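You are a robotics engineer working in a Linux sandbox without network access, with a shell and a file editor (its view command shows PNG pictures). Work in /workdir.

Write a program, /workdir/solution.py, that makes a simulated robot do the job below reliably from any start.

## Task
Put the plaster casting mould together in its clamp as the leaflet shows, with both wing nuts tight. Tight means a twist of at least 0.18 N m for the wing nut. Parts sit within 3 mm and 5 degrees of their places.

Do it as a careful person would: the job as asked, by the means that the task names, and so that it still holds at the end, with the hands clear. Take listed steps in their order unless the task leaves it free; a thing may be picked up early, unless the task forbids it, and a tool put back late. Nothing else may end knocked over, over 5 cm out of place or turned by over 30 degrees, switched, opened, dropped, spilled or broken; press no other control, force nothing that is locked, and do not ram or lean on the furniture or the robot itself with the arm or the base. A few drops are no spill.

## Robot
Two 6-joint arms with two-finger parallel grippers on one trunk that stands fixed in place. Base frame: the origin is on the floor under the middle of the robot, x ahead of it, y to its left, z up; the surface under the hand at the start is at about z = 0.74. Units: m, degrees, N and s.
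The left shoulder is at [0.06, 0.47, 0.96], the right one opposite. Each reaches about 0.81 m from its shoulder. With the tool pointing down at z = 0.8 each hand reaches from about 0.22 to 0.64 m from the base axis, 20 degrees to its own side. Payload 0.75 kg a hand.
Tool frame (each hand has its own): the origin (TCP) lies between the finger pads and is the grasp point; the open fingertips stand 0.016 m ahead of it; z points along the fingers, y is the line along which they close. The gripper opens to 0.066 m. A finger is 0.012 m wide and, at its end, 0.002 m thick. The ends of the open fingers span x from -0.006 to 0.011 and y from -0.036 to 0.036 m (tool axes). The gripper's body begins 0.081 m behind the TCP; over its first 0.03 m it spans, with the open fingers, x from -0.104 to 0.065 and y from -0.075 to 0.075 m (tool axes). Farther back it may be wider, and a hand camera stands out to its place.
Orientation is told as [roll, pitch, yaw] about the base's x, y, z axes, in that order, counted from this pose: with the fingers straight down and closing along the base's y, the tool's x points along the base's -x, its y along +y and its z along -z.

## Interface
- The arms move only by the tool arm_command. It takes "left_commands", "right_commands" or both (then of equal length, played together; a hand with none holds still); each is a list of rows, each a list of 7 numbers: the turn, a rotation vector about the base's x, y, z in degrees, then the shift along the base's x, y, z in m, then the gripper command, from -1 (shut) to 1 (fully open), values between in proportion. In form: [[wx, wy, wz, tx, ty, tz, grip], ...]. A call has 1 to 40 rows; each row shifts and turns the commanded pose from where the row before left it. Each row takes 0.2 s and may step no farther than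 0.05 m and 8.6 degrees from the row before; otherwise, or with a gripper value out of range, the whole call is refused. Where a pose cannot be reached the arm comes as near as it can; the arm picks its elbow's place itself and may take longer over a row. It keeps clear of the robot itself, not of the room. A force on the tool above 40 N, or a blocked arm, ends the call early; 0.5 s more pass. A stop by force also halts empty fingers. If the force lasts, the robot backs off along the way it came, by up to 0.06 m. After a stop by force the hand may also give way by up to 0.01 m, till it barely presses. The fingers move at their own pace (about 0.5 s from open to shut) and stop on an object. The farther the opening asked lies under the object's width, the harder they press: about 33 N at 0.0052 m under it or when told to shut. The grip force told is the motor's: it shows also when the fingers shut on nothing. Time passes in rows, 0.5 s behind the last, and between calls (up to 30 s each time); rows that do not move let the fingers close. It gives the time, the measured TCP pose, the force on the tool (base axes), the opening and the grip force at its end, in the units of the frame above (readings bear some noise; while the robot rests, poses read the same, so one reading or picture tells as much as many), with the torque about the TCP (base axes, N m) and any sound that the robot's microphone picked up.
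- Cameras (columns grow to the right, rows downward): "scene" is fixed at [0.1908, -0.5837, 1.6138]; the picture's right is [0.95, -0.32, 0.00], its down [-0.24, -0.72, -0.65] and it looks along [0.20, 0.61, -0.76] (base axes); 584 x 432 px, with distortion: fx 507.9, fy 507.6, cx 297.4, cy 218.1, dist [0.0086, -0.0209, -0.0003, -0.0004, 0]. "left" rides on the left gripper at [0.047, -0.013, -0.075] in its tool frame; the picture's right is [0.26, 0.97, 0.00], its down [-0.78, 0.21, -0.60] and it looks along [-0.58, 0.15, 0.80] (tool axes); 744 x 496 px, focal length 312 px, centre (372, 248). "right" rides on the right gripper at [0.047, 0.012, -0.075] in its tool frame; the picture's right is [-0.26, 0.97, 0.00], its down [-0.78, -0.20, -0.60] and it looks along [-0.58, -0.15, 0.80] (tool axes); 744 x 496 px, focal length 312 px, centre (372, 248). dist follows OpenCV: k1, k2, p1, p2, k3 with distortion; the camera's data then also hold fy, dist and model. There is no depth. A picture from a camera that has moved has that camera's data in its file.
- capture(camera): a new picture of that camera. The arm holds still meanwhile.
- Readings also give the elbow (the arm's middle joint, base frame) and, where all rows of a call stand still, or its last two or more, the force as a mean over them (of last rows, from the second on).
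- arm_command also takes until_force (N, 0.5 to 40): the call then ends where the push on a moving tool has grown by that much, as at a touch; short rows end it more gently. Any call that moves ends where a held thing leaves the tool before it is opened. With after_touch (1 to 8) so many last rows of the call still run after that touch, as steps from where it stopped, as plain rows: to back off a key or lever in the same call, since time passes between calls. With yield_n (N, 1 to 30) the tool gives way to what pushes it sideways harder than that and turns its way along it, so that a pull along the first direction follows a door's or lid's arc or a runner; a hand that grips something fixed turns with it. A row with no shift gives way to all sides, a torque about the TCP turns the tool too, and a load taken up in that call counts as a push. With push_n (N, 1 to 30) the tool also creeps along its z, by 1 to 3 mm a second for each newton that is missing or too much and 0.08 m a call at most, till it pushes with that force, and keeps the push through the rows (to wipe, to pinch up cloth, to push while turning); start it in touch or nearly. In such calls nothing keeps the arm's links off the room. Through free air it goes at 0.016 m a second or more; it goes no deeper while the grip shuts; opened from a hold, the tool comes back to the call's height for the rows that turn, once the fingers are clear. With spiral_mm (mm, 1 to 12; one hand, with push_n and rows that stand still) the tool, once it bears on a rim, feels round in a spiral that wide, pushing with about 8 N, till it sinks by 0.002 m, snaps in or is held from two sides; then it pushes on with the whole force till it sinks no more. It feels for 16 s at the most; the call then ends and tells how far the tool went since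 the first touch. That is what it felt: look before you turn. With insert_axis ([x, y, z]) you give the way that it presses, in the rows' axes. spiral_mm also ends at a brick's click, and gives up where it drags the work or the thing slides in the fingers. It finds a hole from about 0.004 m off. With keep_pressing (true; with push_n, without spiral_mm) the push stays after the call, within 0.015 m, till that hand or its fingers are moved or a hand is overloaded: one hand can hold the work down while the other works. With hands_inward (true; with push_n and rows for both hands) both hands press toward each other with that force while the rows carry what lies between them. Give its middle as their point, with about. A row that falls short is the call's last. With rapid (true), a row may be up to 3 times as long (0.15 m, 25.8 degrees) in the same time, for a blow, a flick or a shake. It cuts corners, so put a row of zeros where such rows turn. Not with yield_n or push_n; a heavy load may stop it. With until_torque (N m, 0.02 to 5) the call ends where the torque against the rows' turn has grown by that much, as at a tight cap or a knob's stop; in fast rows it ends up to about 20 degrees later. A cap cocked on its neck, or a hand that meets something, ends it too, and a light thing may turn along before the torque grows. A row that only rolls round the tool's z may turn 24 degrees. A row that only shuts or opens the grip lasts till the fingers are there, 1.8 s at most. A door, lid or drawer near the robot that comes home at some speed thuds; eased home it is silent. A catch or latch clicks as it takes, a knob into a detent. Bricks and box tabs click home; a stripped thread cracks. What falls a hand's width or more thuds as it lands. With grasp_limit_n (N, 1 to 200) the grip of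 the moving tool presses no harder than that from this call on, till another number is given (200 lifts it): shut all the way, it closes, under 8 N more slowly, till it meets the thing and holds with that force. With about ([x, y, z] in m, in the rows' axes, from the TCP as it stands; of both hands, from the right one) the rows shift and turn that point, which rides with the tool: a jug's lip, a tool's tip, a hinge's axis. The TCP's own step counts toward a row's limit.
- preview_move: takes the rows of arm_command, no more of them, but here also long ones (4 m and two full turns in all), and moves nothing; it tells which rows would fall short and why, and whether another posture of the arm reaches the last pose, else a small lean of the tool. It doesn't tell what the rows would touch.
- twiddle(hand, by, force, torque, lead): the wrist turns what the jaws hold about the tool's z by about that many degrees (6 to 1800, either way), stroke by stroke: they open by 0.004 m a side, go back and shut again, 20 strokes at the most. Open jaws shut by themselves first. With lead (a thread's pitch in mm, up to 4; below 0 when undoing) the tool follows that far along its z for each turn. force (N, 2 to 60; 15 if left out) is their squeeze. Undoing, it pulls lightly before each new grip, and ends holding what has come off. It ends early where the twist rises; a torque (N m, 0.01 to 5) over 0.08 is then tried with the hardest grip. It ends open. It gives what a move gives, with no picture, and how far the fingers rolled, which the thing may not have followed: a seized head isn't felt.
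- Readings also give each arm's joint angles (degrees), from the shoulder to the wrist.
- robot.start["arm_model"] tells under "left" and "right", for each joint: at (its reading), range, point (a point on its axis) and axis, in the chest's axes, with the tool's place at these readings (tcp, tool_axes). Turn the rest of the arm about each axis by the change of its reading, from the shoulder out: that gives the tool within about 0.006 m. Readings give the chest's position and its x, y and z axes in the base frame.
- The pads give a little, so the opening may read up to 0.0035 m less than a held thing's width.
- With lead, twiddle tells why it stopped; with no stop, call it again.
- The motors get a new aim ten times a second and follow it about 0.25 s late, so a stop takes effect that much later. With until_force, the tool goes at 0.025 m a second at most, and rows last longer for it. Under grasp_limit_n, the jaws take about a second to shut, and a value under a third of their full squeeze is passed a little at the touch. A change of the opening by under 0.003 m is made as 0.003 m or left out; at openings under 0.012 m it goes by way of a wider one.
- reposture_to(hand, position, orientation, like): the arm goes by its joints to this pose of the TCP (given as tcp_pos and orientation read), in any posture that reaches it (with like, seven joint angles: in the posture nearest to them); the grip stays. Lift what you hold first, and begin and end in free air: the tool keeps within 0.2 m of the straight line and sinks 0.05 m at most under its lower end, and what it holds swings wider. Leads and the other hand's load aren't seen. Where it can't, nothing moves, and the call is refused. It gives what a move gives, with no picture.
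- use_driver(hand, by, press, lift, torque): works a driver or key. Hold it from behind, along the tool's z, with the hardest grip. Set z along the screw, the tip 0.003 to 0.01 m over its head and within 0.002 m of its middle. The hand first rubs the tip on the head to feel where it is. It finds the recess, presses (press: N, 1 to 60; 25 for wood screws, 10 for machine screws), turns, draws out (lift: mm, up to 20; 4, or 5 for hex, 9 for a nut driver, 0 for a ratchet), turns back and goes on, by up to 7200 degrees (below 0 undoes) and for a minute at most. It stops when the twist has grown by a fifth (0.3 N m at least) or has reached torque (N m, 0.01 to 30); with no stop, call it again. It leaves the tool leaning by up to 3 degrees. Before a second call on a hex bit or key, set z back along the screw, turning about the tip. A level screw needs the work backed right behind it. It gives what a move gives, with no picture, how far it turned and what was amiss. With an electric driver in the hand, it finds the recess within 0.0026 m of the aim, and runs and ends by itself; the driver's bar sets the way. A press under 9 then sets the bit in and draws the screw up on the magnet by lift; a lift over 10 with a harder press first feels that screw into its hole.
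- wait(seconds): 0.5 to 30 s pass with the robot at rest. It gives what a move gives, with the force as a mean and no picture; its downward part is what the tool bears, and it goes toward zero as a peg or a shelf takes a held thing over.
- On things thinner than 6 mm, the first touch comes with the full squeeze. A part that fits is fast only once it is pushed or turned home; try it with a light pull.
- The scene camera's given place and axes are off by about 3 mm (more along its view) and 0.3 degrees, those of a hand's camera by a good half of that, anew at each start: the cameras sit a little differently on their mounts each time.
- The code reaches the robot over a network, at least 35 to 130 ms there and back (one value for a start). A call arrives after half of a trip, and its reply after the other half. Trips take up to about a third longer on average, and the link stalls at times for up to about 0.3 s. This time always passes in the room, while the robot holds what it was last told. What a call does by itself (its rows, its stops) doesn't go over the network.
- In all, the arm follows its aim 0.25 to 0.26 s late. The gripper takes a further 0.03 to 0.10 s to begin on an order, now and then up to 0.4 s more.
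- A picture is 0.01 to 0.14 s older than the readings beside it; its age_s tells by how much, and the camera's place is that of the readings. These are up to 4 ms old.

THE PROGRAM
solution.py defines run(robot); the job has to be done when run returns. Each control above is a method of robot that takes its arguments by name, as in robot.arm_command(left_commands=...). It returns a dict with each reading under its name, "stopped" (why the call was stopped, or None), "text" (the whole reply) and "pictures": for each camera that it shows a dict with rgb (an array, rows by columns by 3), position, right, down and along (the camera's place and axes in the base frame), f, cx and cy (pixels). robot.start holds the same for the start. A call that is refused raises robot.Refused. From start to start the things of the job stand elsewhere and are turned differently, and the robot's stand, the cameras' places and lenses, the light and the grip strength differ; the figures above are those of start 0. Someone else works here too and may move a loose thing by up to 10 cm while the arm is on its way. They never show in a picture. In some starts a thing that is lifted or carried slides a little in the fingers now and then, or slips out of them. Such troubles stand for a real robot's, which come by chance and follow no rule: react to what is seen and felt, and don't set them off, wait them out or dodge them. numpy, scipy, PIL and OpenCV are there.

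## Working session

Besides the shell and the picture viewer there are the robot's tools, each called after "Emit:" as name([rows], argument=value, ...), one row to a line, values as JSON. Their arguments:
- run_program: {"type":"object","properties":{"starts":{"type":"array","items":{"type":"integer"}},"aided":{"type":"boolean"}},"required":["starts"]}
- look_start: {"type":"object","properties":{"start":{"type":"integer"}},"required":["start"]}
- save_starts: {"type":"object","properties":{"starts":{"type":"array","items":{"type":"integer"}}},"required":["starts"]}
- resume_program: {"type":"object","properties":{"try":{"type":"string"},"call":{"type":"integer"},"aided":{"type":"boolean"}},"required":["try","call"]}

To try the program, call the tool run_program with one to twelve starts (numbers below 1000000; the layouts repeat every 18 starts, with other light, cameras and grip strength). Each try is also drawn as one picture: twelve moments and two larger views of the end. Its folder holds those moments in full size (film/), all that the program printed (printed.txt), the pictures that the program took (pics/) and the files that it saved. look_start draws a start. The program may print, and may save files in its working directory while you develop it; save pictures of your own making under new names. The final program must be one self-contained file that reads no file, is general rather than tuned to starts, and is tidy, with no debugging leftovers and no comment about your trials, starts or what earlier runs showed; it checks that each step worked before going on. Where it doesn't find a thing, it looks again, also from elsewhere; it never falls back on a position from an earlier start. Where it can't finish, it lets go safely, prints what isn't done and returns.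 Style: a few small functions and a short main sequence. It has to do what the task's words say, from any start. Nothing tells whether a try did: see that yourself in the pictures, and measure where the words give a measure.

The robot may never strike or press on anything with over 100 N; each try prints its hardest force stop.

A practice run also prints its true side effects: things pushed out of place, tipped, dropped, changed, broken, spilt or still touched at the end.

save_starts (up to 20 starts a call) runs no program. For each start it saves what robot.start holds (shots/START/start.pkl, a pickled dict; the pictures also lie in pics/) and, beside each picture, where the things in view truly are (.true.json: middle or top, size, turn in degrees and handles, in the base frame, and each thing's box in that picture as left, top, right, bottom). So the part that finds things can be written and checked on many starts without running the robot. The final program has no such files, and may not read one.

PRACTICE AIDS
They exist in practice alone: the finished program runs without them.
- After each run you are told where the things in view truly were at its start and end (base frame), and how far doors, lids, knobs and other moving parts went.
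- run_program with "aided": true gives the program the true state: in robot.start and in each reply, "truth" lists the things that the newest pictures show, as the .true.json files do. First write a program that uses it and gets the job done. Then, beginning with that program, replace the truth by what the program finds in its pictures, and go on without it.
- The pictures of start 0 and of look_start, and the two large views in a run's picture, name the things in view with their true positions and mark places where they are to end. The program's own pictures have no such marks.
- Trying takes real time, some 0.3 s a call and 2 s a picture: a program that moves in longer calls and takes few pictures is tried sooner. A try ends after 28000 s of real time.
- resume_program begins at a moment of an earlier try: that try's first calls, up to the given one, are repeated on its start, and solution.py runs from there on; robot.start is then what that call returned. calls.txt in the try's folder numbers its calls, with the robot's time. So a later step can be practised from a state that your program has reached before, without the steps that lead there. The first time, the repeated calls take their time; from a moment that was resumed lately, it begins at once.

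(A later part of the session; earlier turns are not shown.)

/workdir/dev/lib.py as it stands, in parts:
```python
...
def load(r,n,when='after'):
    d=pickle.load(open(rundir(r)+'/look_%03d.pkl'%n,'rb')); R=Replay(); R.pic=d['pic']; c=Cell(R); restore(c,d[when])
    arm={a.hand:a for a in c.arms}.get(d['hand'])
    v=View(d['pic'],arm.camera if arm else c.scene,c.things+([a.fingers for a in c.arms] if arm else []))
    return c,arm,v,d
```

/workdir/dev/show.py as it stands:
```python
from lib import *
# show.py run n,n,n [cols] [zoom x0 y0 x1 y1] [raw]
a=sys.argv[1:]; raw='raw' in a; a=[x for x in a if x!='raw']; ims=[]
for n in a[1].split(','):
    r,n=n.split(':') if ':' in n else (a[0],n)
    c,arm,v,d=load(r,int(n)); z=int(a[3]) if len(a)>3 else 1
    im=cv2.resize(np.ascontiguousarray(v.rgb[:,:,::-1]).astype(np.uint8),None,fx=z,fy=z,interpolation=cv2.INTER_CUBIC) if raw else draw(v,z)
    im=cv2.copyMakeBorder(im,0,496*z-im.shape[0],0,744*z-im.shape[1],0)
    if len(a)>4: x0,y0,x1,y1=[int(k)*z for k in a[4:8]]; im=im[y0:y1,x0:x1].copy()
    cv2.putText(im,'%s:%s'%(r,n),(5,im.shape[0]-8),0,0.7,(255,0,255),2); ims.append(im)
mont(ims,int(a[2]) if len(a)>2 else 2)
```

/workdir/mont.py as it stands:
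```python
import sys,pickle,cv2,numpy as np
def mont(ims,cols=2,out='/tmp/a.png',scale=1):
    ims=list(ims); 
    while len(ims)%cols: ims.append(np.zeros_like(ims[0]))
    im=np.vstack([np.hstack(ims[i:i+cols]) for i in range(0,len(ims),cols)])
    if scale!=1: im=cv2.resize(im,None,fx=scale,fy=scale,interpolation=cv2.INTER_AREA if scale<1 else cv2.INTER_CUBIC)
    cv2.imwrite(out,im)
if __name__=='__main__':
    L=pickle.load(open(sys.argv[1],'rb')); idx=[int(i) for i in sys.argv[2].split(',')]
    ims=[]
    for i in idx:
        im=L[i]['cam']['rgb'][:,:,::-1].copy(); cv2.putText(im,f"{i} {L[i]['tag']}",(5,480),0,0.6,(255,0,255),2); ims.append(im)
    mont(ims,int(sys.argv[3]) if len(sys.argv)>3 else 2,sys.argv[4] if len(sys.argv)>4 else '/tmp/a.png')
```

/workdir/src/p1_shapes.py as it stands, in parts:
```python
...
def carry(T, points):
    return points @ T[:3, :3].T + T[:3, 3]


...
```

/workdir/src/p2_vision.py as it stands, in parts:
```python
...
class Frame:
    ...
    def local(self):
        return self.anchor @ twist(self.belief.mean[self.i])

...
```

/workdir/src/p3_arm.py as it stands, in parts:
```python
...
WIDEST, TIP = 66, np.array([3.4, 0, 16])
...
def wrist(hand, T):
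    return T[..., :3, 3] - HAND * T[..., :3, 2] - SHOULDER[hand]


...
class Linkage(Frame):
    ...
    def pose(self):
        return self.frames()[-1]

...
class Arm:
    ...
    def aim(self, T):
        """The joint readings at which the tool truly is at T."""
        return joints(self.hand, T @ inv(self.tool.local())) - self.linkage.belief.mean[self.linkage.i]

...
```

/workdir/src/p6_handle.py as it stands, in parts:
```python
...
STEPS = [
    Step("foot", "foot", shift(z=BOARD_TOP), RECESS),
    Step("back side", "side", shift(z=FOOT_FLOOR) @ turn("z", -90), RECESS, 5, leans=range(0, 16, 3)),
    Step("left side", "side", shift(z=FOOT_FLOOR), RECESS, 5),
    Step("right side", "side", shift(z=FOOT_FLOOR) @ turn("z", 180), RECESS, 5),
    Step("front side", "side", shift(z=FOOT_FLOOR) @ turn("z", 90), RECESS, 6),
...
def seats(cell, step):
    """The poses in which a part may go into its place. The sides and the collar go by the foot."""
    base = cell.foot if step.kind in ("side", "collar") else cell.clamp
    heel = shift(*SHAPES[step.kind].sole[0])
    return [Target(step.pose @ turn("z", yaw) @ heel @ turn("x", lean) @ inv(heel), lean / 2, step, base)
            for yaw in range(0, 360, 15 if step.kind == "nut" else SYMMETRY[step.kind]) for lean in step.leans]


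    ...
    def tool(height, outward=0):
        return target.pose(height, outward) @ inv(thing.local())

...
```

View /tmp/a.png

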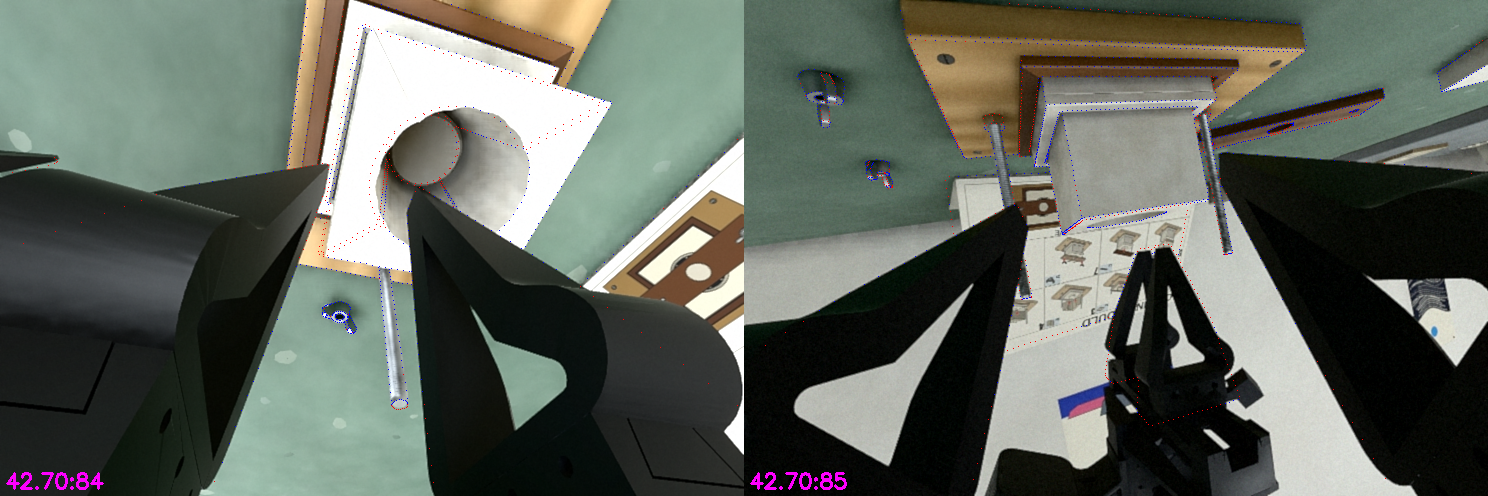

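```bash
cd /workdir/dev; grep -A32 "PLACED bar" ../runs/042_start67/printed.txt | cut -c1-210 | tail -30; echo; sed -n '/^\[92 /,/^\[213 /p' ../runs/042_start61/printed.txt | grep -v settle | cut -c1-150 | head -70
```

```text
[307 694s] look 116 left le81 nu90 nu66 jump [-0.4  1.6 -0.7 -0.2 -0.  -0.1] 0.7s
[308 696s]   settle 1 calls miss [ 1.6 -0.2 -5.3] max 2.5 q [ 80.  60.  47. -24.  60.  65.]
[309 696s] look 117 left le81 nu87 nu60 jump [-0.   0.4 -0.3  0.1  0.   0. ] 0.5s
[310 697s] TEXT left hand out of reach, approached as far as the arm can: row 1 (row 1: the arm would meet the robot's body; short by 0.007 m and 0.0 degrees)
[311 698s] TEXT left hand out of reach, approached as far as the arm can: row 1 (row 1: the arm would meet the robot's body; short by 0.028 m and 1.0 degrees)
[312 699s] TEXT left hand out of reach, approached as far as the arm can: row 1 (row 1: the arm would meet the robot's body; short by 0.033 m and 1.0 degrees)
[313 700s] TEXT left hand out of reach, approached as far as the arm can: row 1 (row 1: the arm would meet the robot's body; short by 0.028 m and 1.0 degrees)
[314 700s] TEXT left hand out of reach, approached as far as the arm can: row 1 (row 1: the arm would meet the robot's body; short by 0.033 m and 1.0 degrees)
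[315 701s] TEXT left hand out of reach, approached as far as the arm can: row 1 (row 1: the arm would meet the robot's body; short by 0.027 m and 1.0 degrees)
[316 702s] TEXT left hand out of reach, approached as far as the arm can: row 1 (row 1: the arm would meet the robot's body; short by 0.034 m and 1.0 degrees)
[317 703s] TEXT left hand out of reach, approached as far as the arm can: row 1 (row 1: the arm would meet the robot's body; short by 0.028 m and 1.0 degrees)
[317 703s]   settle 8 calls miss [ 10.2  -2.6 -25.4] max 13.8 q [ 80.  60.  47. -24.  60.  65.]
[320 705s] look 118 left cl99 le81 nu89 nu69 jump [-0.3  0.7 -0.7  0.1  0.1 -0.1] 0.5s
Trying again, since the fingers did not get a good hold of the nut.
[320 705s] PLAN nut at [ 255.7 -131.6   10.1] left t25 s0 l0 w38 cost 1.6 seat margin 5 0.3s
[322 708s] TEXT left hand out of reach, approached as far as the arm can: row 2 (row 2: the arm would meet the robot's body; short by 0.0 m and 5.0 degrees)
Trying again, since the arm was stopped on its way.
[322 708s] PLAN nut at [ 255.7 -131.6   10.1] left t25 s0 l0 w38 cost 1.6 seat margin 5 0.3s
[323 709s] STOPPED stopped (left hand): the arm was blocked (hand on the robot's body); the commanded pose is now the measured one
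[324 710s] TEXT left hand out of reach, approached as far as the arm can: row 2 (row 2: the arm would meet the robot's body; short by 0.0 m and 5.0 degrees)
Trying again, since the arm was stopped on its way.
[324 710s] PLAN nut at [ 255.7 -131.6   10.1] left t25 s0 l0 w38 cost 1.6 seat margin 5 0.2s
[325 711s] STOPPED stopped (left hand): the arm was blocked (hand on the robot's body); the commanded pose is now the measured one
[326 712s] TEXT left hand out of reach, approached as far as the arm can: row 2 (row 2: the arm would meet the robot's body; short by 0.0 m and 5.0 degrees)
Trying again, since the arm was stopped on its way.
[326 712s] PLAN nut at [ 255.7 -131.6   10.1] left t25 s0 l0 w38 cost 1.6 seat margin 5 0.3s
[327 713s] STOPPED stopped (left hand): the arm was blocked (hand on the robot's body); the commanded pose is now the measured one
[328 714s] TEXT left hand out of reach, approached as far as the arm can: row 3 (row 3: the arm would meet the robot's body; short by 0.0 m and 7.0 degrees)
Trying again, since the arm was stopped on its way.
[328 714s] PLAN nut at [ 255.7 -131.6   10.1] left t25 s0 l0 w38 cost 1.6 seat margin 5 0.3s

[92 245s] look 32 left cl91 le82 si84 si100 nu88 jump [-0.9  1.  -0.6  0.1 -0.1 -0. ] 0.6s
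[92 245s]   held w 17.6 sc 0.838532567024231 [ -25.4   42.9   59.5   43.7  -11.3 -169.2] err [ 1.8 -0.6  1.1]
[92 245s] PICK side left t30 s0 l-5 w16 w 17.6 in hand [-0.1 -0.9  0.7 -4.1  1.3  5.2] score 0.84
[92 245s] PLACE side back side [  0.    0.   13.2   2.4  -2.4 -90. ] cost 1.5
[97 266s] look 33 left cl91 le82 fo98 si77 si78 nu85 jump [ 2.2 -0.4  3.4 -0.3  0.1 -0.1] 0.7s
[98 266s] look 34 right cl78 le82 fo89 co84 si95 jump [ 1.6 -0.1 -0.2 -0.  -0.2  0.1] 0.7s
[98 266s]   held w 16.6 sc 0.9497525095939636 [ -23.7   41.    62.4   40.2   -8.  -171. ] off [10.  -1.4 18.2] rot [-2.3 -2.1  1. ] err [ 0.6 -3.2  0.
[107 276s] look 35 left cl90 le82 fo74 si32 nu87 jump [ 0.6  1.6  1.  -0.1 -0.1 -0. ] 0.8s
[108 276s] look 36 right cl73 le82 fo81 co79 si31 jump [-0.4  0.1  0.7 -0.1 -0.   0. ] 1.1s
[108 276s]   held w 16.0 sc 0.3410097658634186 [ -23.7   41.    62.3   40.2   -8.  -171. ] off [-8.9  9.1  2.6] rot [ 2.3  2.8 -0.5] err [-2.1  0.3  0
[115 284s] look 37 left cl86 le82 fo42 si76 nu89 jump [-0.   1.1  0.4 -0.   0.  -0. ] 0.8s
[116 284s] look 38 right cl78 le82 fo87 co85 si89 jump [ 0.  -0.5  0.4 -0.  -0.   0. ] 0.9s
[116 284s]   held w 16.2 sc 0.8938208818435669 [ -19.1   37.7   66.7   32.7   -2.7 -173.7] off [ 1.2 -0.7  2.6] rot [-5.5 -3.   1.3] err [ 1.5 -2.8  0
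[118 290s] look 39 left cl90 le82 fo79 si45 nu90 jump [-0.2  1.2  1.3 -0.2  0.  -0.1] 0.6s
[119 290s] look 40 right cl75 le82 fo87 co75 si42 jump [-0.3  0.1  0.1  0.  -0.   0. ] 1.0s
[119 290s]   held w 16.0 sc 0.34145188331604004 [ -19.    37.7   66.7   32.7   -2.7 -173.7] off [-6.7  7.3  3.1] rot [-0.6 -1.   0.1] err [-0.8 -0.1 -
[122 295s] look 41 left cl89 le82 fo77 si68 nu86 jump [0.6 1.7 0.8 0.  0.  0.1] 0.9s
[123 295s] look 42 right cl83 le82 fo91 co78 si90 jump [-0.1 -0.3  0.3  0.  -0.   0. ] 1.0s
[123 295s]   held w 15.8 sc 0.8975671529769897 [ -15.4   35.7   70.    27.7    1.1 -176. ] off [ 1.5 -2.1  3.4] rot [-7.7 -4.7  2.9] err [ 2.  -3.4 -0
[132 306s] look 43 left cl92 le82 fo86 si25 nu86 jump [ 0.3  0.4  1.5 -0.2  0.1  0.1] 0.7s
[133 306s] look 44 right cl76 le82 fo77 co83 si11 jump [-0.2 -0.3  0.2  0.   0.  -0. ] 1.0s
[133 306s]   held w 17.0 sc 0.2305898219347 [ -15.4   35.7   70.    27.7    1.1 -176. ] off [-23.2  12.    9.1] rot [-0.8 -1.1 -1. ] err [-9.5  4.3  4
[134 310s] STOPPED stopped in row 5 (left hand): the held thing left the tool; the commanded pose is now the measured one
Trying again, since the side has slipped out of the hand.
[138 322s] look 45 scene cl87 le82 fo62 co86 ba86 si96 si? si97 si92 nu?14 nu?45  24.6s
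[140 351s] look 46 right le82 si? nu? nu? jump [-0.6  0.2  0.4 -0.1  0.1  0.1] 5.4s
[142 358s] look 47 right le82 si? nu? nu? jump [-0.5 -0.9  0.6 -0.   0.  -0. ] 4.3s
[145 372s] look 48 left cl84 le82 fo81 ba100 si? si98 si95 nu86 nu? jump [-0.2 -0.1  0.   0.3  0.2 -0. ] 7.9s
[148 388s] look 49 right le82 co56 ba92 si? nu? jump [-1.5 -1.  -0.3 -0.1 -0.3 -0.3] 20.2s
[150 410s] look 50 right le82 ba83 si? nu? jump [-0.7 -1.7 -0.1  0.1 -0.   0. ] 14.5s
[153 436s] look 51 left le82 si? nu? jump [ 0.3  0.5  1.  -0.2 -0.   0.1] 0.2s
[155 437s] look 52 left le82 si? nu? jump [ 0.4  0.3 -0.1 -0.   0.   0. ] 0.2s
[158 450s] look 53 right le82 si? nu? jump [-0.  -0.2  0.6 -0.  -0.1  0. ] 5.6s
[161 466s] look 54 left cl71 le82 fo46 co97 si? nu84 nu? jump [ 0.2  0.1  0.6  0.1  0.1 -0.1] 11.9s
[164 488s] look 55 right le82 si? nu? jump [ 0.3 -1.5  1.7  0.   0.2  0.3] 7.6s
[167 507s] look 56 left le82 si? nu? jump [ 0.3  0.6  0.4 -0.1 -0.   0. ] 0.2s
[169 508s] look 57 left le82 si? nu? jump [ 0.4  0.6  0.3 -0.  -0.  -0. ] 0.2s
[171 512s] look 58 left le82 si? nu? jump [ 0.3  1.2  0.7 -0.   0.  -0. ] 0.2s
[174 523s] look 59 right le82 si? nu? jump [ 1.6 -0.3  0.4  0.  -0.1  0.2] 4.4s
[176 531s] look 60 right le82 si? nu? jump [-0.1 -0.7  0.3  0.3  0.2 -0.2] 6.3s
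[178 539s] look 61 right le82 si? nu? jump [-0.1 -1.5  0.8  0.2 -0.  -0. ] 4.4s
[180 548s] look 62 right cl79 le82 fo35 ba79 si99 si?60 si94 si91 nu93 nu78 jump [-1.1 -3.1  1.   0.3  0.   0.2] 12.4s
[182 563s] look 63 right cl56 le82 fo79 si? si100 si93 nu98 jump [ 0.1  0.3  1.3 -0.1 -0.1  0.2] 6.1s
[184 574s] look 64 right le82 si95 si? jump [-0.7 -0.5 -1.1  0.3  0.  -0.1] 10.3s
[186 589s] look 65 right le82 si? jump [ 0.1  0.5  0.8 -0.1  0.1  0.1] 6.2s
[188 598s] look 66 right le82 si? jump [-0.2 -0.4 -0.5  0.2 -0.1  0. ] 8.7s
[190 609s] look 67 right le82 si? jump [ 0.3  0.3  0.2  0.1 -0.   0. ] 7.3s
[193 625s] look 68 left cl81 le82 fo65 co100 ba100 si?15 si? nu89 nu98 jump [-0.8  1.2 -0.5  0.  -0.1 -0.2] 4.5s
[195 633s] look 69 left cl71 le82 fo34 ba84 si? si? si97 si95 jump [ 0.3 -1.3  1.3  0.1  0.2  0.1] 9.1s
[197 646s] look 70 left cl64 le82 fo21 co100 si88 si? si96 si93 nu97 jump [-0.5  0.4  0.6 -0.  -0.  -0.2] 9.8s
[199 660s] look 71 left cl78 le82 fo33 co100 ba98 si? jump [ 1.5  0.7 -1.4  0.1  0.   0. ] 4.3s
[199 660s] PLAN side at [ 523.1 -156.5   35. ] right t-10 s0 l0 w16 cost 11.0 SPOT margin 5 3.6s
[203 677s] look 72 right cl77 le82 fo87 co87 si? si100 si91 nu94 jump [-0.1  1.9 -0.5 -0.  -0.2 -0.3] 1.0s
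[205 680s] look 73 right cl83 le82 fo90 co82 si? si99 si95 nu88 jump [-0.2 -0.9 -0.8  0.  -0.   0. ] 1.0s
[213 689s] look 74 right cl87 le82 co96 si? si95 si86 nu89 jump [-0.2 -1.1 -1.1 -0.  -0.1  0.1] 0.9s
```

```bash
cd /workdir/dev; sed -n '/^\[92 /,/^\[134 /p' ../runs/042_start61/printed.txt | grep  "settle" | cut -c1-150; echo;  sed -n '/^\[235 /,/^\[413 /p' ../runs/042_start61/printed.txt | grep -v "look" | sed 's/sc \(0...\)[0-9]*/sc \1/; s/  */ /g' | cut -c1-170
```

```text
[106 276s]   settle 8 calls miss [13.8 -8.2 12. ] max 16.9 q [ 26.  68.  20.  21.  77. 121.]
[113 283s]   settle 5 calls miss [ 2.1 -0.8  2.3] max 2.7 q [ 26.  65.  26.  21.  71. 119.]
[131 306s]   settle 8 calls miss [ 28.2 -11.4   4.9] max 31.3 q [ 28.  67.  18.  17.  84. 120.]

[235 733s] held w 17.4 sc 0.86 [ -26. 41.2 60.7 43. -8.9 -168.1] err [ 1.2 -1.5 -0.4]
[235 733s] PICK side left t30 s0 l-5 w16 w 17.4 in hand [ 0.1 -0.7 0.9 -2.9 1.7 6.9] score 0.86
[235 733s] PLACE side back side [ 0.1 0. 12.4 4.7 -4.7 -89.9] cost 3.0
[240 746s] held w 17.4 sc 0.55 [ -25.4 40.5 60.7 42.7 -8.3 -167.9] off [18.4 -1.1 39.4] rot [-1.6 -2.2 0.6] err [ 0.6 -4.5 0.5]
[248 758s] settle 8 calls miss [3. 4.2 3.6] max 5.5 q [ 27. 59. 39. 24. 62. 117.]
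[250 758s] held w 17.8 sc 0.41 [ -10.7 36. 77.2 18.7 1.6 -172.7] off [ 10.3 -21.6 8.7] rot [-15.6 -6.7 -0.7] err [ 3.7 -9.8 -19.9]
[258 772s] settle 8 calls miss [ 26.4 -17.7 9.9] max 32.5 q [ 30. 68. 16. 9. 87. 128.]
[261 774s] held w 17.8 sc 0.39 [ -10.7 36. 77.2 18.7 1.5 -172.7] off [-22.5 15.4 -5.4] rot [-0.1 0.2 -0.1] err [ 1.8 -4.3 -20.1]
[265 778s] held w 17.8 sc 0.37 [ -10.7 36. 77.2 18.7 1.5 -172.7] off [-33.3 24.6 -6.6] rot [ 2.1 1.9 -0.5] err [ 1.1 -3.3 -20.1]
[273 787s] settle 8 calls miss [ 36. -15.2 23.5] max 40.6 q [ 30. 67. 20. 10. 85. 127.]
[275 787s] held w 18.1 sc 0.32 [ -10.7 36. 77.2 18.7 1.5 -172.7] off [-31.5 16.5 -8.4] rot [ 0.7 1.4 -0.8] err [ 1.6 -5.7 -22. ]
[283 798s] settle 8 calls miss [ 33. -20.5 21.8] max 39.8 q [ 30. 68. 18. 10. 87. 128.]
[286 800s] held w 18.3 sc 0.26 [ -10.7 36. 77.2 18.7 1.5 -172.7] off [-29.3 17.8 -10.3] rot [ 0.8 1.2 -0.3] err [ 1.9 -5.7 -23.9]
[290 804s] held w 18.3 sc 0.26 [ -10.7 36. 77.2 18.7 1.5 -172.7] off [-34.7 17.7 -10.7] rot [ 1. 2.3 -0.8] err [ 1. -5.7 -24.2]
[298 814s] settle 8 calls miss [ 22.5 -35.1 27.4] max 43.3 q [ 28. 67. 20. 9. 85. 128.]
[300 814s] held w 18.3 sc 0.56 [ -6.4 36.5 77.4 15.7 2.8 -176.9] off [-19.4 34.5 -11.3] rot [-0.9 0.6 4.9] err [ 2.4 -6.2 -23.9]
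[308 824s] settle 8 calls miss [ 39.7 -25.2 18.7] max 47.9 q [ 30. 66. 22. 8. 86. 124.]
[311 827s] held w 18.1 sc 0.28 [ -6.4 36.5 77.4 15.7 2.7 -176.9] off [-46.1 36.4 -14.2] rot [2.2 3.7 0.3] err [ -0.5 -4. -23.8]
[315 831s] held w 18.1 sc 0.35 [ -6.3 36.5 77.4 15.7 2.7 -176.9] off [-42.9 31.8 -10.9] rot [ 1.5 2.7 -0.5] err [ 0.1 -4.8 -24.5]
[323 842s] settle 8 calls miss [ 50.6 -29.5 29.1] max 60.3 q [ 30. 66. 22. 8. 88. 124.]
[325 842s] held w 18.3 sc 0.39 [ -6.3 36.5 77.4 15.7 2.7 -176.9] off [-46.4 30.8 -13.7] rot [ 2.3 3.2 -0.9] err [ -0. -4.2 -24.2]
[333 852s] settle 8 calls miss [ 42.4 -20.7 27.4] max 48.9 q [ 31. 68. 19. 8. 87. 124.]
[336 855s] held w 18.9 sc 0.34 [ -6.3 36.5 77.4 15.7 2.7 -176.9] off [-46.4 27.8 -16.8] rot [ 2. 3. -0.1] err [ 0.1 -7.2 -28.4]
[340 859s] held w 18.9 sc 0.34 [ -6.3 36.5 77.4 15.7 2.7 -176.9] off [-47.8 28.4 -16.9] rot [ 2.1 3.3 -1. ] err [ 0.7 -7.5 -28.5]
[348 869s] settle 8 calls miss [ 33.9 -19.7 23.7] max 40.5 q [ 30. 68. 18. 7. 87. 125.]
[350 869s] held w 18.9 sc 0.33 [ -6.3 36.5 77.4 15.7 2.7 -176.9] off [-30.2 20.7 -8.5] rot [ 0.5 -0.4 -0.5] err [ 1.3 -8.2 -28.2]
[358 879s] settle 8 calls miss [ 34.3 -20. 23.8] max 41.0 q [ 30. 69. 17. 8. 87. 124.]
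[361 881s] held w 18.9 sc 0.36 [ -6.3 36.5 77.4 15.7 2.7 -176.9] off [-39.1 22.9 -8.8] rot [ 1. 1.1 -0.4] err [ 1.8 -8.4 -28.4]
Trying again, since the side does not go into its place.
[363 886s] PLACE side spot [500.1 326.1 0. 0. 0. 150. ] cost 11.9
[367 899s] held w 17.8 sc 0.32 [ -16.8 31.8 75.2 23.4 8. -178.2] off [ 8.4 -10.1 15.9] rot [-5. -2.8 2.7] err [ 9.6 -6.1 -20.3]
[369 904s] settle 2 calls miss [ 0.3 -0.3 1.2] max 0.7 q [25. 41. 76. -5. 80. -0.]
[370 904s] held w 17.8 sc 0.31 [ -16.8 31.8 75.2 23.4 8. -178.2] off [-0.4 0.4 7.3] rot [0. 0.3 0.1] err [ 8.8 -4.6 -20.7]
[372 908s] settle 2 calls miss [-0.9 0.6 -1.3] max 1.3 q [25. 41. 76. -5. 79. -0.]
[376 912s] PLACED side off [ 11.2 -4.4 0. -0. 0. -11.5] score 0.98 
[376 912s] MARK placed
[376 912s] PLAN side at [472.6 313. 35. ] left t25 s0 l-5 w16 cost 10.1 seat margin 5 3.3s
[380 933s] settle 1 calls miss [-2.1 0.7 -2.3] max 2.3 q [ 23. 48. 62. -2. 96. -16.]
[382 935s] settle 1 calls miss [ 1. -0.6 0.8] max 1.2 q [ 23. 48. 67. -2. 92. -16.]
[385 937s] held w 16.8 sc 0.78 [ -20.5 39.4 62.2 36.3 -5.5 -173.3] err [ 3.1 -1.3 -0.4]
[385 937s] PICK side left t25 s0 l-5 w16 w 16.8 in hand [-0.7 -0.5 -1.6 0.5 1.5 4. ] score 0.78
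[385 937s] PLACE side back side [ 0.2 0. 11.6 7.1 -7.1 -89.8] cost 4.5
[391 958s] held w 16.8 sc 0.84 [ -20.1 38.9 62.9 35.5 -4.8 -173.5] off [10.9 -1.1 21.4] rot [-0.3 -0.7 -0.2] err [ 1.7 -3.7 0.2]
[393 964s] settle 2 calls miss [ 1.5 0.4 -0.5] max 1.6 q [ 28. 60. 33. 17. 67. 118.]
[395 964s] held w 16.6 sc 0.86 [ -20. 38.9 62.9 35.4 -4.8 -173.5] off [ 3. 0.5 16.3] rot [ 0.1 -0.1 -0.1] err [ 1. -4.3 0.1]
[397 970s] settle 2 calls miss [-0.3 -1.6 1.1] max 1.7 q [ 28. 61. 32. 17. 67. 118.]
[400 971s] held w 16.6 sc 0.86 [ -19.8 38.4 63.5 34.9 -3.9 -173.6] off [-0.6 0.3 0.5] rot [-0.3 -0.8 0.3] err [ 1.7 -4.3 0.2]
[404 977s] PLACED side off [-0.4 -0.5 2.5 -9. 0. 0.6] score 1.00 
[404 977s] MARK placed
[404 977s] PLAN side at [528.7 -55.1 35. ] right t-25 s0 l0 w16 cost 5.4 SPOT margin 5 1.7s
[410 1000s] settle 1 calls miss [ 0.7 -0.9 -3.2] max 1.6 q [ 50. 60. 39. -24. 75. 80.]
[412 1002s] settle 1 calls miss [-0.7 0.8 0.1] max 1.1 q [ 49. 62. 38. -23. 73. 80.]
[415 1005s] held w 17.0 sc 0.95 [ 38.3 32.6 78.9 37.7 -6.1 172.5] err [-0.1 -2.9 0.4]
Trying again, since the fingers did not get a good hold of the side.
[419 1013s] PLAN side at [520.8 -58.9 35. ] right t15 s0 l0 w16 cost 6.7 SPOT margin 5 1.4s
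[424 1026s] settle 2 calls miss [ 0.3 -0.8 2.3] max 1.2 q [ 47. 60. 37. -13. 77. -107.]
[427 1029s] settle 2 calls miss [-0.1 0.2 1.3] max 0.5 q [ 46. 61. 38. -13. 75. -107.]
[430 1032s] held w 16.2 sc 0.86 [-11.6 -36.3 67.3 -0.3 -15. 0.8] err [-0.4 -4.2 0.7]
[430 1032s] PICK side right t15 s0 l0 w16 w 16.2 in hand [-1.4 0.4 -1.5 -0.4 0. 0.8] score 0.86
[430 1032s] PLACE side spot [375. 80.2 0. 0. 0. 180. ] cost 4.4
[433 1038s] held w 15.5 sc 0.85 [-11.9 -36. 70.9 -0.9 -14.6 1. ] off [ 3.8 1. 16.1] rot [-0. -0.8 -0.2] err [ 1.4 -2. 0.1]
[434 1041s] settle 1 calls miss [-0.2 -0.9 0.4] max 1.2 q [ 63. 55. 49. -12. 68. -115.]
[435 1041s] held w 15.5 sc 0.84 [-12.3 -35.6 71.5 -1.3 -14.9 0.9] off [ 1.5 -0.8 7.5] rot [-0.6 0.3 -0.3] err [ 1.7 -1.4 -0.5]
[437 1044s] settle 2 calls miss [ 0.6 -1.4 -2.7] max 1.8 q [ 63. 54. 51. -12. 66. -114.]
[441 1049s] PLACED side off [-1.7 -0.7 -0. 0. 0. -2.3] score 1.00 
[441 1049s] MARK placed
[441 1049s] PLAN side at [375.5 50.7 35. ] left t15 s0 l0 w16 cost 1.9 seat margin 5 0.2s
[447 1063s] settle 2 calls miss [0.9 0.4 1.4] max 1.1 q [48. 55. 47. 12. 91. 47.]
[451 1067s] settle 3 calls miss [ 1.1 -1.1 1.4] max 1.6 q [48. 55. 51. 12. 87. 47.]
[454 1069s] held w 16.2 sc 0.87 [ -12.7 35.9 67.3 24.7 1. -178.2] err [ 1.5 -1.1 0.1]
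[454 1069s] PICK side left t15 s0 l0 w16 w 16.2 in hand [-1. -0.3 -1.5 0.6 -0.8 0.1] score 0.88
[454 1069s] PLACE side left side [ 0. 0. 14. 0. 0. 0.] cost 0.0
[460 1092s] held w 16.0 sc 0.93 [-13. 36.3 67.2 -25.3 -0.5 178. ] off [-0.8 10. 35.2] rot [-1. -0.4 0.2] err [ 1.3 -4.2 0.2]
[462 1099s] settle 2 calls miss [-0.8 1.8 -0.1] max 2.0 q [ 35. 53. 45. -8. 71. -140.]
[464 1099s] held w 15.3 sc 0.96 [-14.4 36.2 71.7 -26.1 -1.3 177.5] off [-1.1 3.7 10.6] rot [0.8 0.8 0.6] err [ 1.5 -4.7 0.6]
[466 1106s] settle 2 calls miss [-0.9 -0.3 -0.9] max 1.0 q [ 34. 51. 49. -8. 67. -141.]
[469 1107s] held w 15.3 sc 0.70 [-14.7 36. 71.8 -26.2 -1.5 177.5] off [-2.4 0.2 4.8] rot [ 0.1 -0.2 -0.2] err [ 1.5 -4.1 -0.2]
[472 1113s] held w 15.3 sc 0.64 [-15.1 35.9 71.5 -27. -1.6 177.5] off [ 0.1 -0.9 0.3] rot [0. 0.2 0.4] err [ 1.8 -4.2 0.3]
[476 1118s] PLACED side off [-0. -0.8 0. -0. -0. 0.1] score 0.80 
[476 1118s] MARK placed
Stopped: a side has tipped over out of reach. Not done: right side, front side, collar, bar, left wing nut, right wing nut, tightening.
[478 1130s] MARK end
[478 1130s] real 1875 cpu 455
```

```bash
cd /workdir/runs/042_start61; ls | grep -v "look_\|mark_"; sed -n 97,108p calls.txt | cut -c1-400; cd ../../dev; cat > /tmp/s.py <<'E'
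from lib import *
for n in (34,35,38,39,42,43,81,82,83,84,85):
    c,arm,v,d=load('42.61',n); a=c.arms[0]
    if not a.load: continue
    print(n,'q',a.linkage.q.round(1),'cmd',a.command.round(1),'err',c.belief.mean[a.linkage.i].round(1),'reach',norm(wrist('left',a.tool.pose())).round(), 'tip', carry(a.tool.pose(),TIP).round())
    for t in seats(c,STEPS[1])[:3]:
        for h in (15,11,0):
            T=t.pose(h,5*(h>0))@inv(a.load.local()); print('     ',h,a.aim(T).round(),norm(wrist('left',T)).round(),end='')
        print()
E
PYTHONPATH=.:$PYTHONPATH python /tmp/s.py
```

```text
calls.txt
film
film.png
pics
printed.txt
solution.py
97 266.3 s capture
98 267.1 s capture
99 270.6 s arm_command
100 271.4 s arm_command
101 272.2 s arm_command
102 273.0 s arm_command
103 273.9 s arm_command
104 274.7 s arm_command
105 275.6 s arm_command
106 276.4 s arm_command
107 276.5 s capture
108 277.3 s capture
34 q [ 25.8  61.7  31.6  23.8  66.3 116.7] cmd [ 26.   62.5  27.9  23.8  67.6 117.2] err [ 0.8 -0.1  0.3 -1.4 -1.8 -2.4] reach 596.0 tip [629.  98. 108.]
      15 [ 26.  70.  16.  23.  79. 121.] 617.0      11 [ 26.  70.  16.  23.  79. 121.] 616.0      0 [ 26.  71.  16.  23.  78. 121.] 611.0
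      15 [ 26.  69.  16.  21.  77. 120.] 605.0      11 [ 26.  69.  18.  22.  76. 120.] 605.0      0 [ 26.  65.  28.  22.  70. 118.] 599.0
      15 [ 27.  60.  34.  21.  66. 117.] 594.0      11 [ 27.  60.  34.  21.  65. 116.] 593.0      0 [ 27.  59.  39.  22.  62. 115.] 588.0
35 q [ 26.3  66.5  23.1  20.8  76.  120. ] cmd [ 26.4  69.8  18.   20.5  79.5 120.9] err [ 0.9 -0.1  0.2 -1.4 -1.8 -2.3] reach 602.0 tip [614. 104.  92.]
      15 [ 26.  70.  16.  23.  79. 121.] 616.0      11 [ 26.  70.  16.  23.  79. 121.] 615.0      0 [ 26.  71.  16.  23.  78. 121.] 610.0
      15 [ 26.  68.  18.  21.  76. 120.] 604.0      11 [ 26.  68.  20.  22.  75. 120.] 604.0      0 [ 26.  64.  29.  22.  69. 118.] 598.0
      15 [ 27.  60.  35.  21.  65. 117.] 593.0      11 [ 27.  60.  35.  21.  65. 117.] 592.0      0 [ 27.  59.  40.  22.  61. 116.] 587.0
38 q [ 26.1  62.6  32.1  22.9  68.2 117.3] cmd [ 26.5  62.6  31.3  22.6  68.4 117.4] err [ 0.9 -0.1  0.2 -1.5 -1.9 -2.3] reach 596.0 tip [619. 101.  92.]
      15 [ 27.  69.  16.  19.  85. 123.] 637.0      11 [ 27.  69.  16.  19.  85. 122.] 637.0      0 [ 27.  70.  16.  19.  84. 122.] 631.0
      15 [ 27.  69.  16.  18.  83. 122.] 626.0      11 [ 27.  69.  16.  18.  82. 122.] 625.0      0 [ 27.  70.  16.  18.  81. 122.] 619.0
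      15 [ 28.  69.  16.  17.  80. 122.] 614.0      11 [ 28.  69.  16.  17.  80. 122.] 613.0      0 [ 28.  70.  16.  17.  79. 122.] 608.0
39 q [ 27.1  67.7  19.9  18.3  78.6 121.2] cmd [ 27.3  69.8  18.   17.8  81.1 122. ] err [ 0.9 -0.1  0.2 -1.5 -1.9 -2.3] reach 604.0 tip [612. 105.  92.]
      15 [ 27.  69.  16.  19.  85. 123.] 637.0      11 [ 27.  69.  16.  19.  85. 123.] 636.0      0 [ 27.  70.  16.  19.  84. 122.] 630.0
      15 [ 27.  69.  16.  18.  83. 122.] 625.0      11 [ 27.  69.  16.  18.  82. 122.] 624.0      0 [ 27.  70.  16.  18.  81. 122.] 619.0
      15 [ 28.  69.  16.  17.  80. 122.] 613.0      11 [ 28.  69.  16.  17.  80. 122.] 613.0      0 [ 28.  70.  16.  17.  79. 122.] 607.0
42 q [ 26.4  64.1  28.2  21.5  71.3 118.8] cmd [ 26.3  63.5  24.1  21.5  73.2 119.6] err [ 0.9 -0.1  0.2 -1.5 -1.9 -2.3] reach 598.0 tip [618. 102.  93.]
      15 [ 27.  69.  16.  18.  89. 122.] 653.0      11 [ 27.  69.  16.  18.  89. 122.] 652.0      0 [ 27.  70.  16.  18.  88. 122.] 646.0
      15 [ 28.  68.  16.  16.  87. 122.] 641.0      11 [ 28.  69.  16.  16.  87. 122.] 640.0      0 [ 28.  70.  16.  16.  86. 122.] 635.0
      15 [ 28.  68.  16.  15.  84. 122.] 629.0      11 [ 28.  69.  16.  15.  84. 122.] 628.0      0 [ 28.  70.  16.  15.  83. 122.] 623.0
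43 q [ 27.8  66.   21.2  16.7  82.8 119.9] cmd [ 29.9  69.6  18.   16.7  85.3 120.7] err [ 1.  -0.   0.2 -1.6 -1.9 -2.3] reach 603.0 tip [596. 109.  99.]
      15 [ 27.  69.  16.  18.  89. 122.] 652.0      11 [ 27.  69.  16.  18.  89. 122.] 652.0      0 [ 27.  70.  16.  18.  88. 122.] 646.0
      15 [ 28.  68.  16.  16.  87. 122.] 640.0      11 [ 28.  69.  16.  16.  86. 122.] 640.0      0 [ 28.  70.  16.  16.  85. 122.] 634.0
      15 [ 28.  68.  16.  15.  84. 122.] 628.0      11 [ 28.  69.  16.  15.  84. 122.] 628.0      0 [ 28.  70.  16.  15.  83. 122.] 622.0
81 q [ 25.7  57.9  36.1  23.9  62.1 117.2] cmd [ 26.2  60.1  34.2  23.1  63.2 117.6] err [ 1.  -0.   0.2 -1.5 -2.  -2.1] reach 591.0 tip [635.  98. 129.]
      15 [ 25.  70.  16.  24.  77. 122.] 610.0      11 [ 25.  70.  16.  24.  77. 122.] 610.0      0 [ 26.  70.  19.  24.  75. 121.] 604.0
      15 [ 26.  64.  28.  24.  69. 119.] 599.0      11 [ 26.  64.  29.  24.  68. 119.] 598.0      0 [ 26.  62.  35.  24.  65. 117.] 593.0
      15 [ 26.  58.  39.  24.  61. 116.] 587.0      11 [ 26.  58.  40.  24.  61. 116.] 587.0      0 [ 27.  57.  44.  24.  58. 115.] 581.0
82 q [ 25.7  57.9  36.1  23.9  62.1 117.2] cmd [ 26.2  60.1  34.2  23.1  63.2 117.6] err [ 1.  -0.1  0.2 -1.5 -2.  -2.1] reach 591.0 tip [635.  97. 129.]
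      15 [ 25.  70.  16.  24.  78. 123.] 611.0      11 [ 25.  70.  16.  24.  77. 123.] 610.0      0 [ 25.  70.  17.  24.  76. 122.] 605.0
      15 [ 26.  64.  28.  24.  70. 120.] 599.0      11 [ 26.  64.  28.  24.  69. 119.] 599.0      0 [ 26.  62.  34.  24.  65. 118.] 593.0
      15 [ 26.  58.  39.  24.  62. 117.] 588.0      11 [ 26.  59.  39.  24.  61. 117.] 588.0      0 [ 27.  58.  43.  24.  58. 116.] 582.0
83 q [ 26.7  58.5  39.3  23.6  61.3 117. ] cmd [ 26.5  56.3  37.8  23.7  61.7 117.4] err [ 1.1 -0.   0.2 -1.6 -1.9 -2.1] reach 588.0 tip [620.  94. 101.]
      15 [ 25.  70.  16.  24.  77. 123.] 610.0      11 [ 25.  70.  16.  24.  77. 123.] 610.0      0 [ 26.  68.  21.  24.  73. 121.] 604.0
      15 [ 26.  63.  30.  24.  68. 119.] 599.0      11 [ 26.  63.  30.  24.  68. 119.] 598.0      0 [ 26.  61.  36.  25.  64. 118.] 593.0
      15 [ 26.  58.  40.  24.  61. 117.] 588.0      11 [ 26.  58.  40.  24.  60. 117.] 587.0      0 [ 27.  57.  44.  24.  57. 115.] 582.0
84 q [ 26.7  58.5  39.3  23.6  61.3 117. ] cmd [ 26.5  56.3  37.8  23.7  61.7 117.4] err [ 1.1 -0.   0.2 -1.6 -1.9 -2.1] reach 589.0 tip [620.  94. 101.]
      15 [ 25.  70.  16.  24.  77. 123.] 610.0      11 [ 25.  70.  16.  24.  77. 123.] 609.0      0 [ 26.  68.  23.  24.  73. 121.] 604.0
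      15 [ 26.  63.  30.  24.  68. 119.] 598.0      11 [ 26.  63.  31.  24.  68. 119.] 598.0      0 [ 26.  61.  36.  25.  64. 118.] 592.0
      15 [ 26.  58.  40.  24.  61. 117.] 587.0      11 [ 26.  58.  41.  24.  60. 117.] 587.0      0 [ 27.  57.  45.  25.  57. 115.] 581.0
85 q [ 29.7  66.4  20.8   9.6  83.5 127.7] cmd [ 30.   67.7  18.    9.6  84.3 128.3] err [ 1.  -0.   0.2 -1.5 -1.9 -2.1] reach 604.0 tip [595. 114.  90.]
      15 [ 28.  68.  16.  13.  92. 128.] 662.0      11 [ 28.  68.  16.  13.  92. 128.] 662.0      0 [ 29.  69.  16.  13.  91. 128.] 656.0
      15 [ 29.  68.  16.  11.  90. 128.] 650.0      11 [ 29.  68.  16.  11.  90. 128.] 649.0      0 [ 29.  69.  16.  11.  89. 128.] 644.0
      15 [ 30.  67.  16.   9.  87. 128.] 638.0      11 [ 30.  68.  16.   9.  87. 128.] 637.0      0 [ 30.  69.  16.   9.  86. 128.] 631.0
```

```bash
cd /workdir/dev; python show.py 42.61 81,82,83,84 2
```

```text
(no output)
```

View /tmp/a.png

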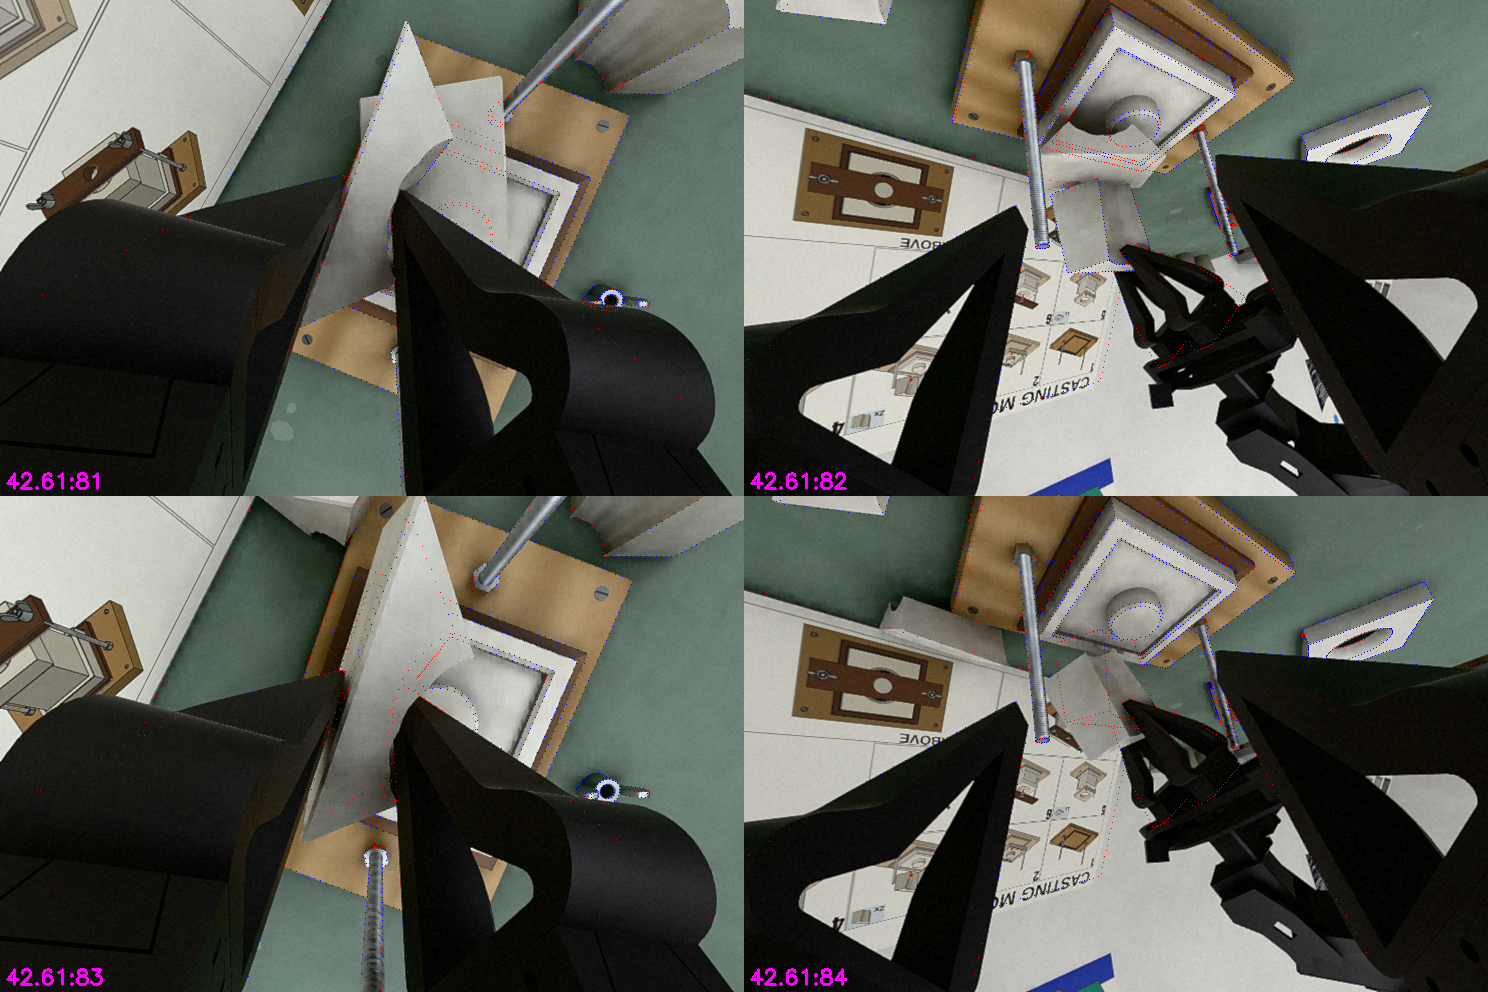

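```bash
cd /workdir/dev; sed -n '/^\[312 /,/^\[546 /p' ../runs/042_start60/printed.txt | sed 's/sc \(0...\)[0-9]*/sc \1/; s/  */ /g; s/jump.*//' | cut -c1-150 | awk '!/look 1(3[0-9]|4[0-9]|7[0-9]|8[0-9])/'
```

```text
(no output)
```

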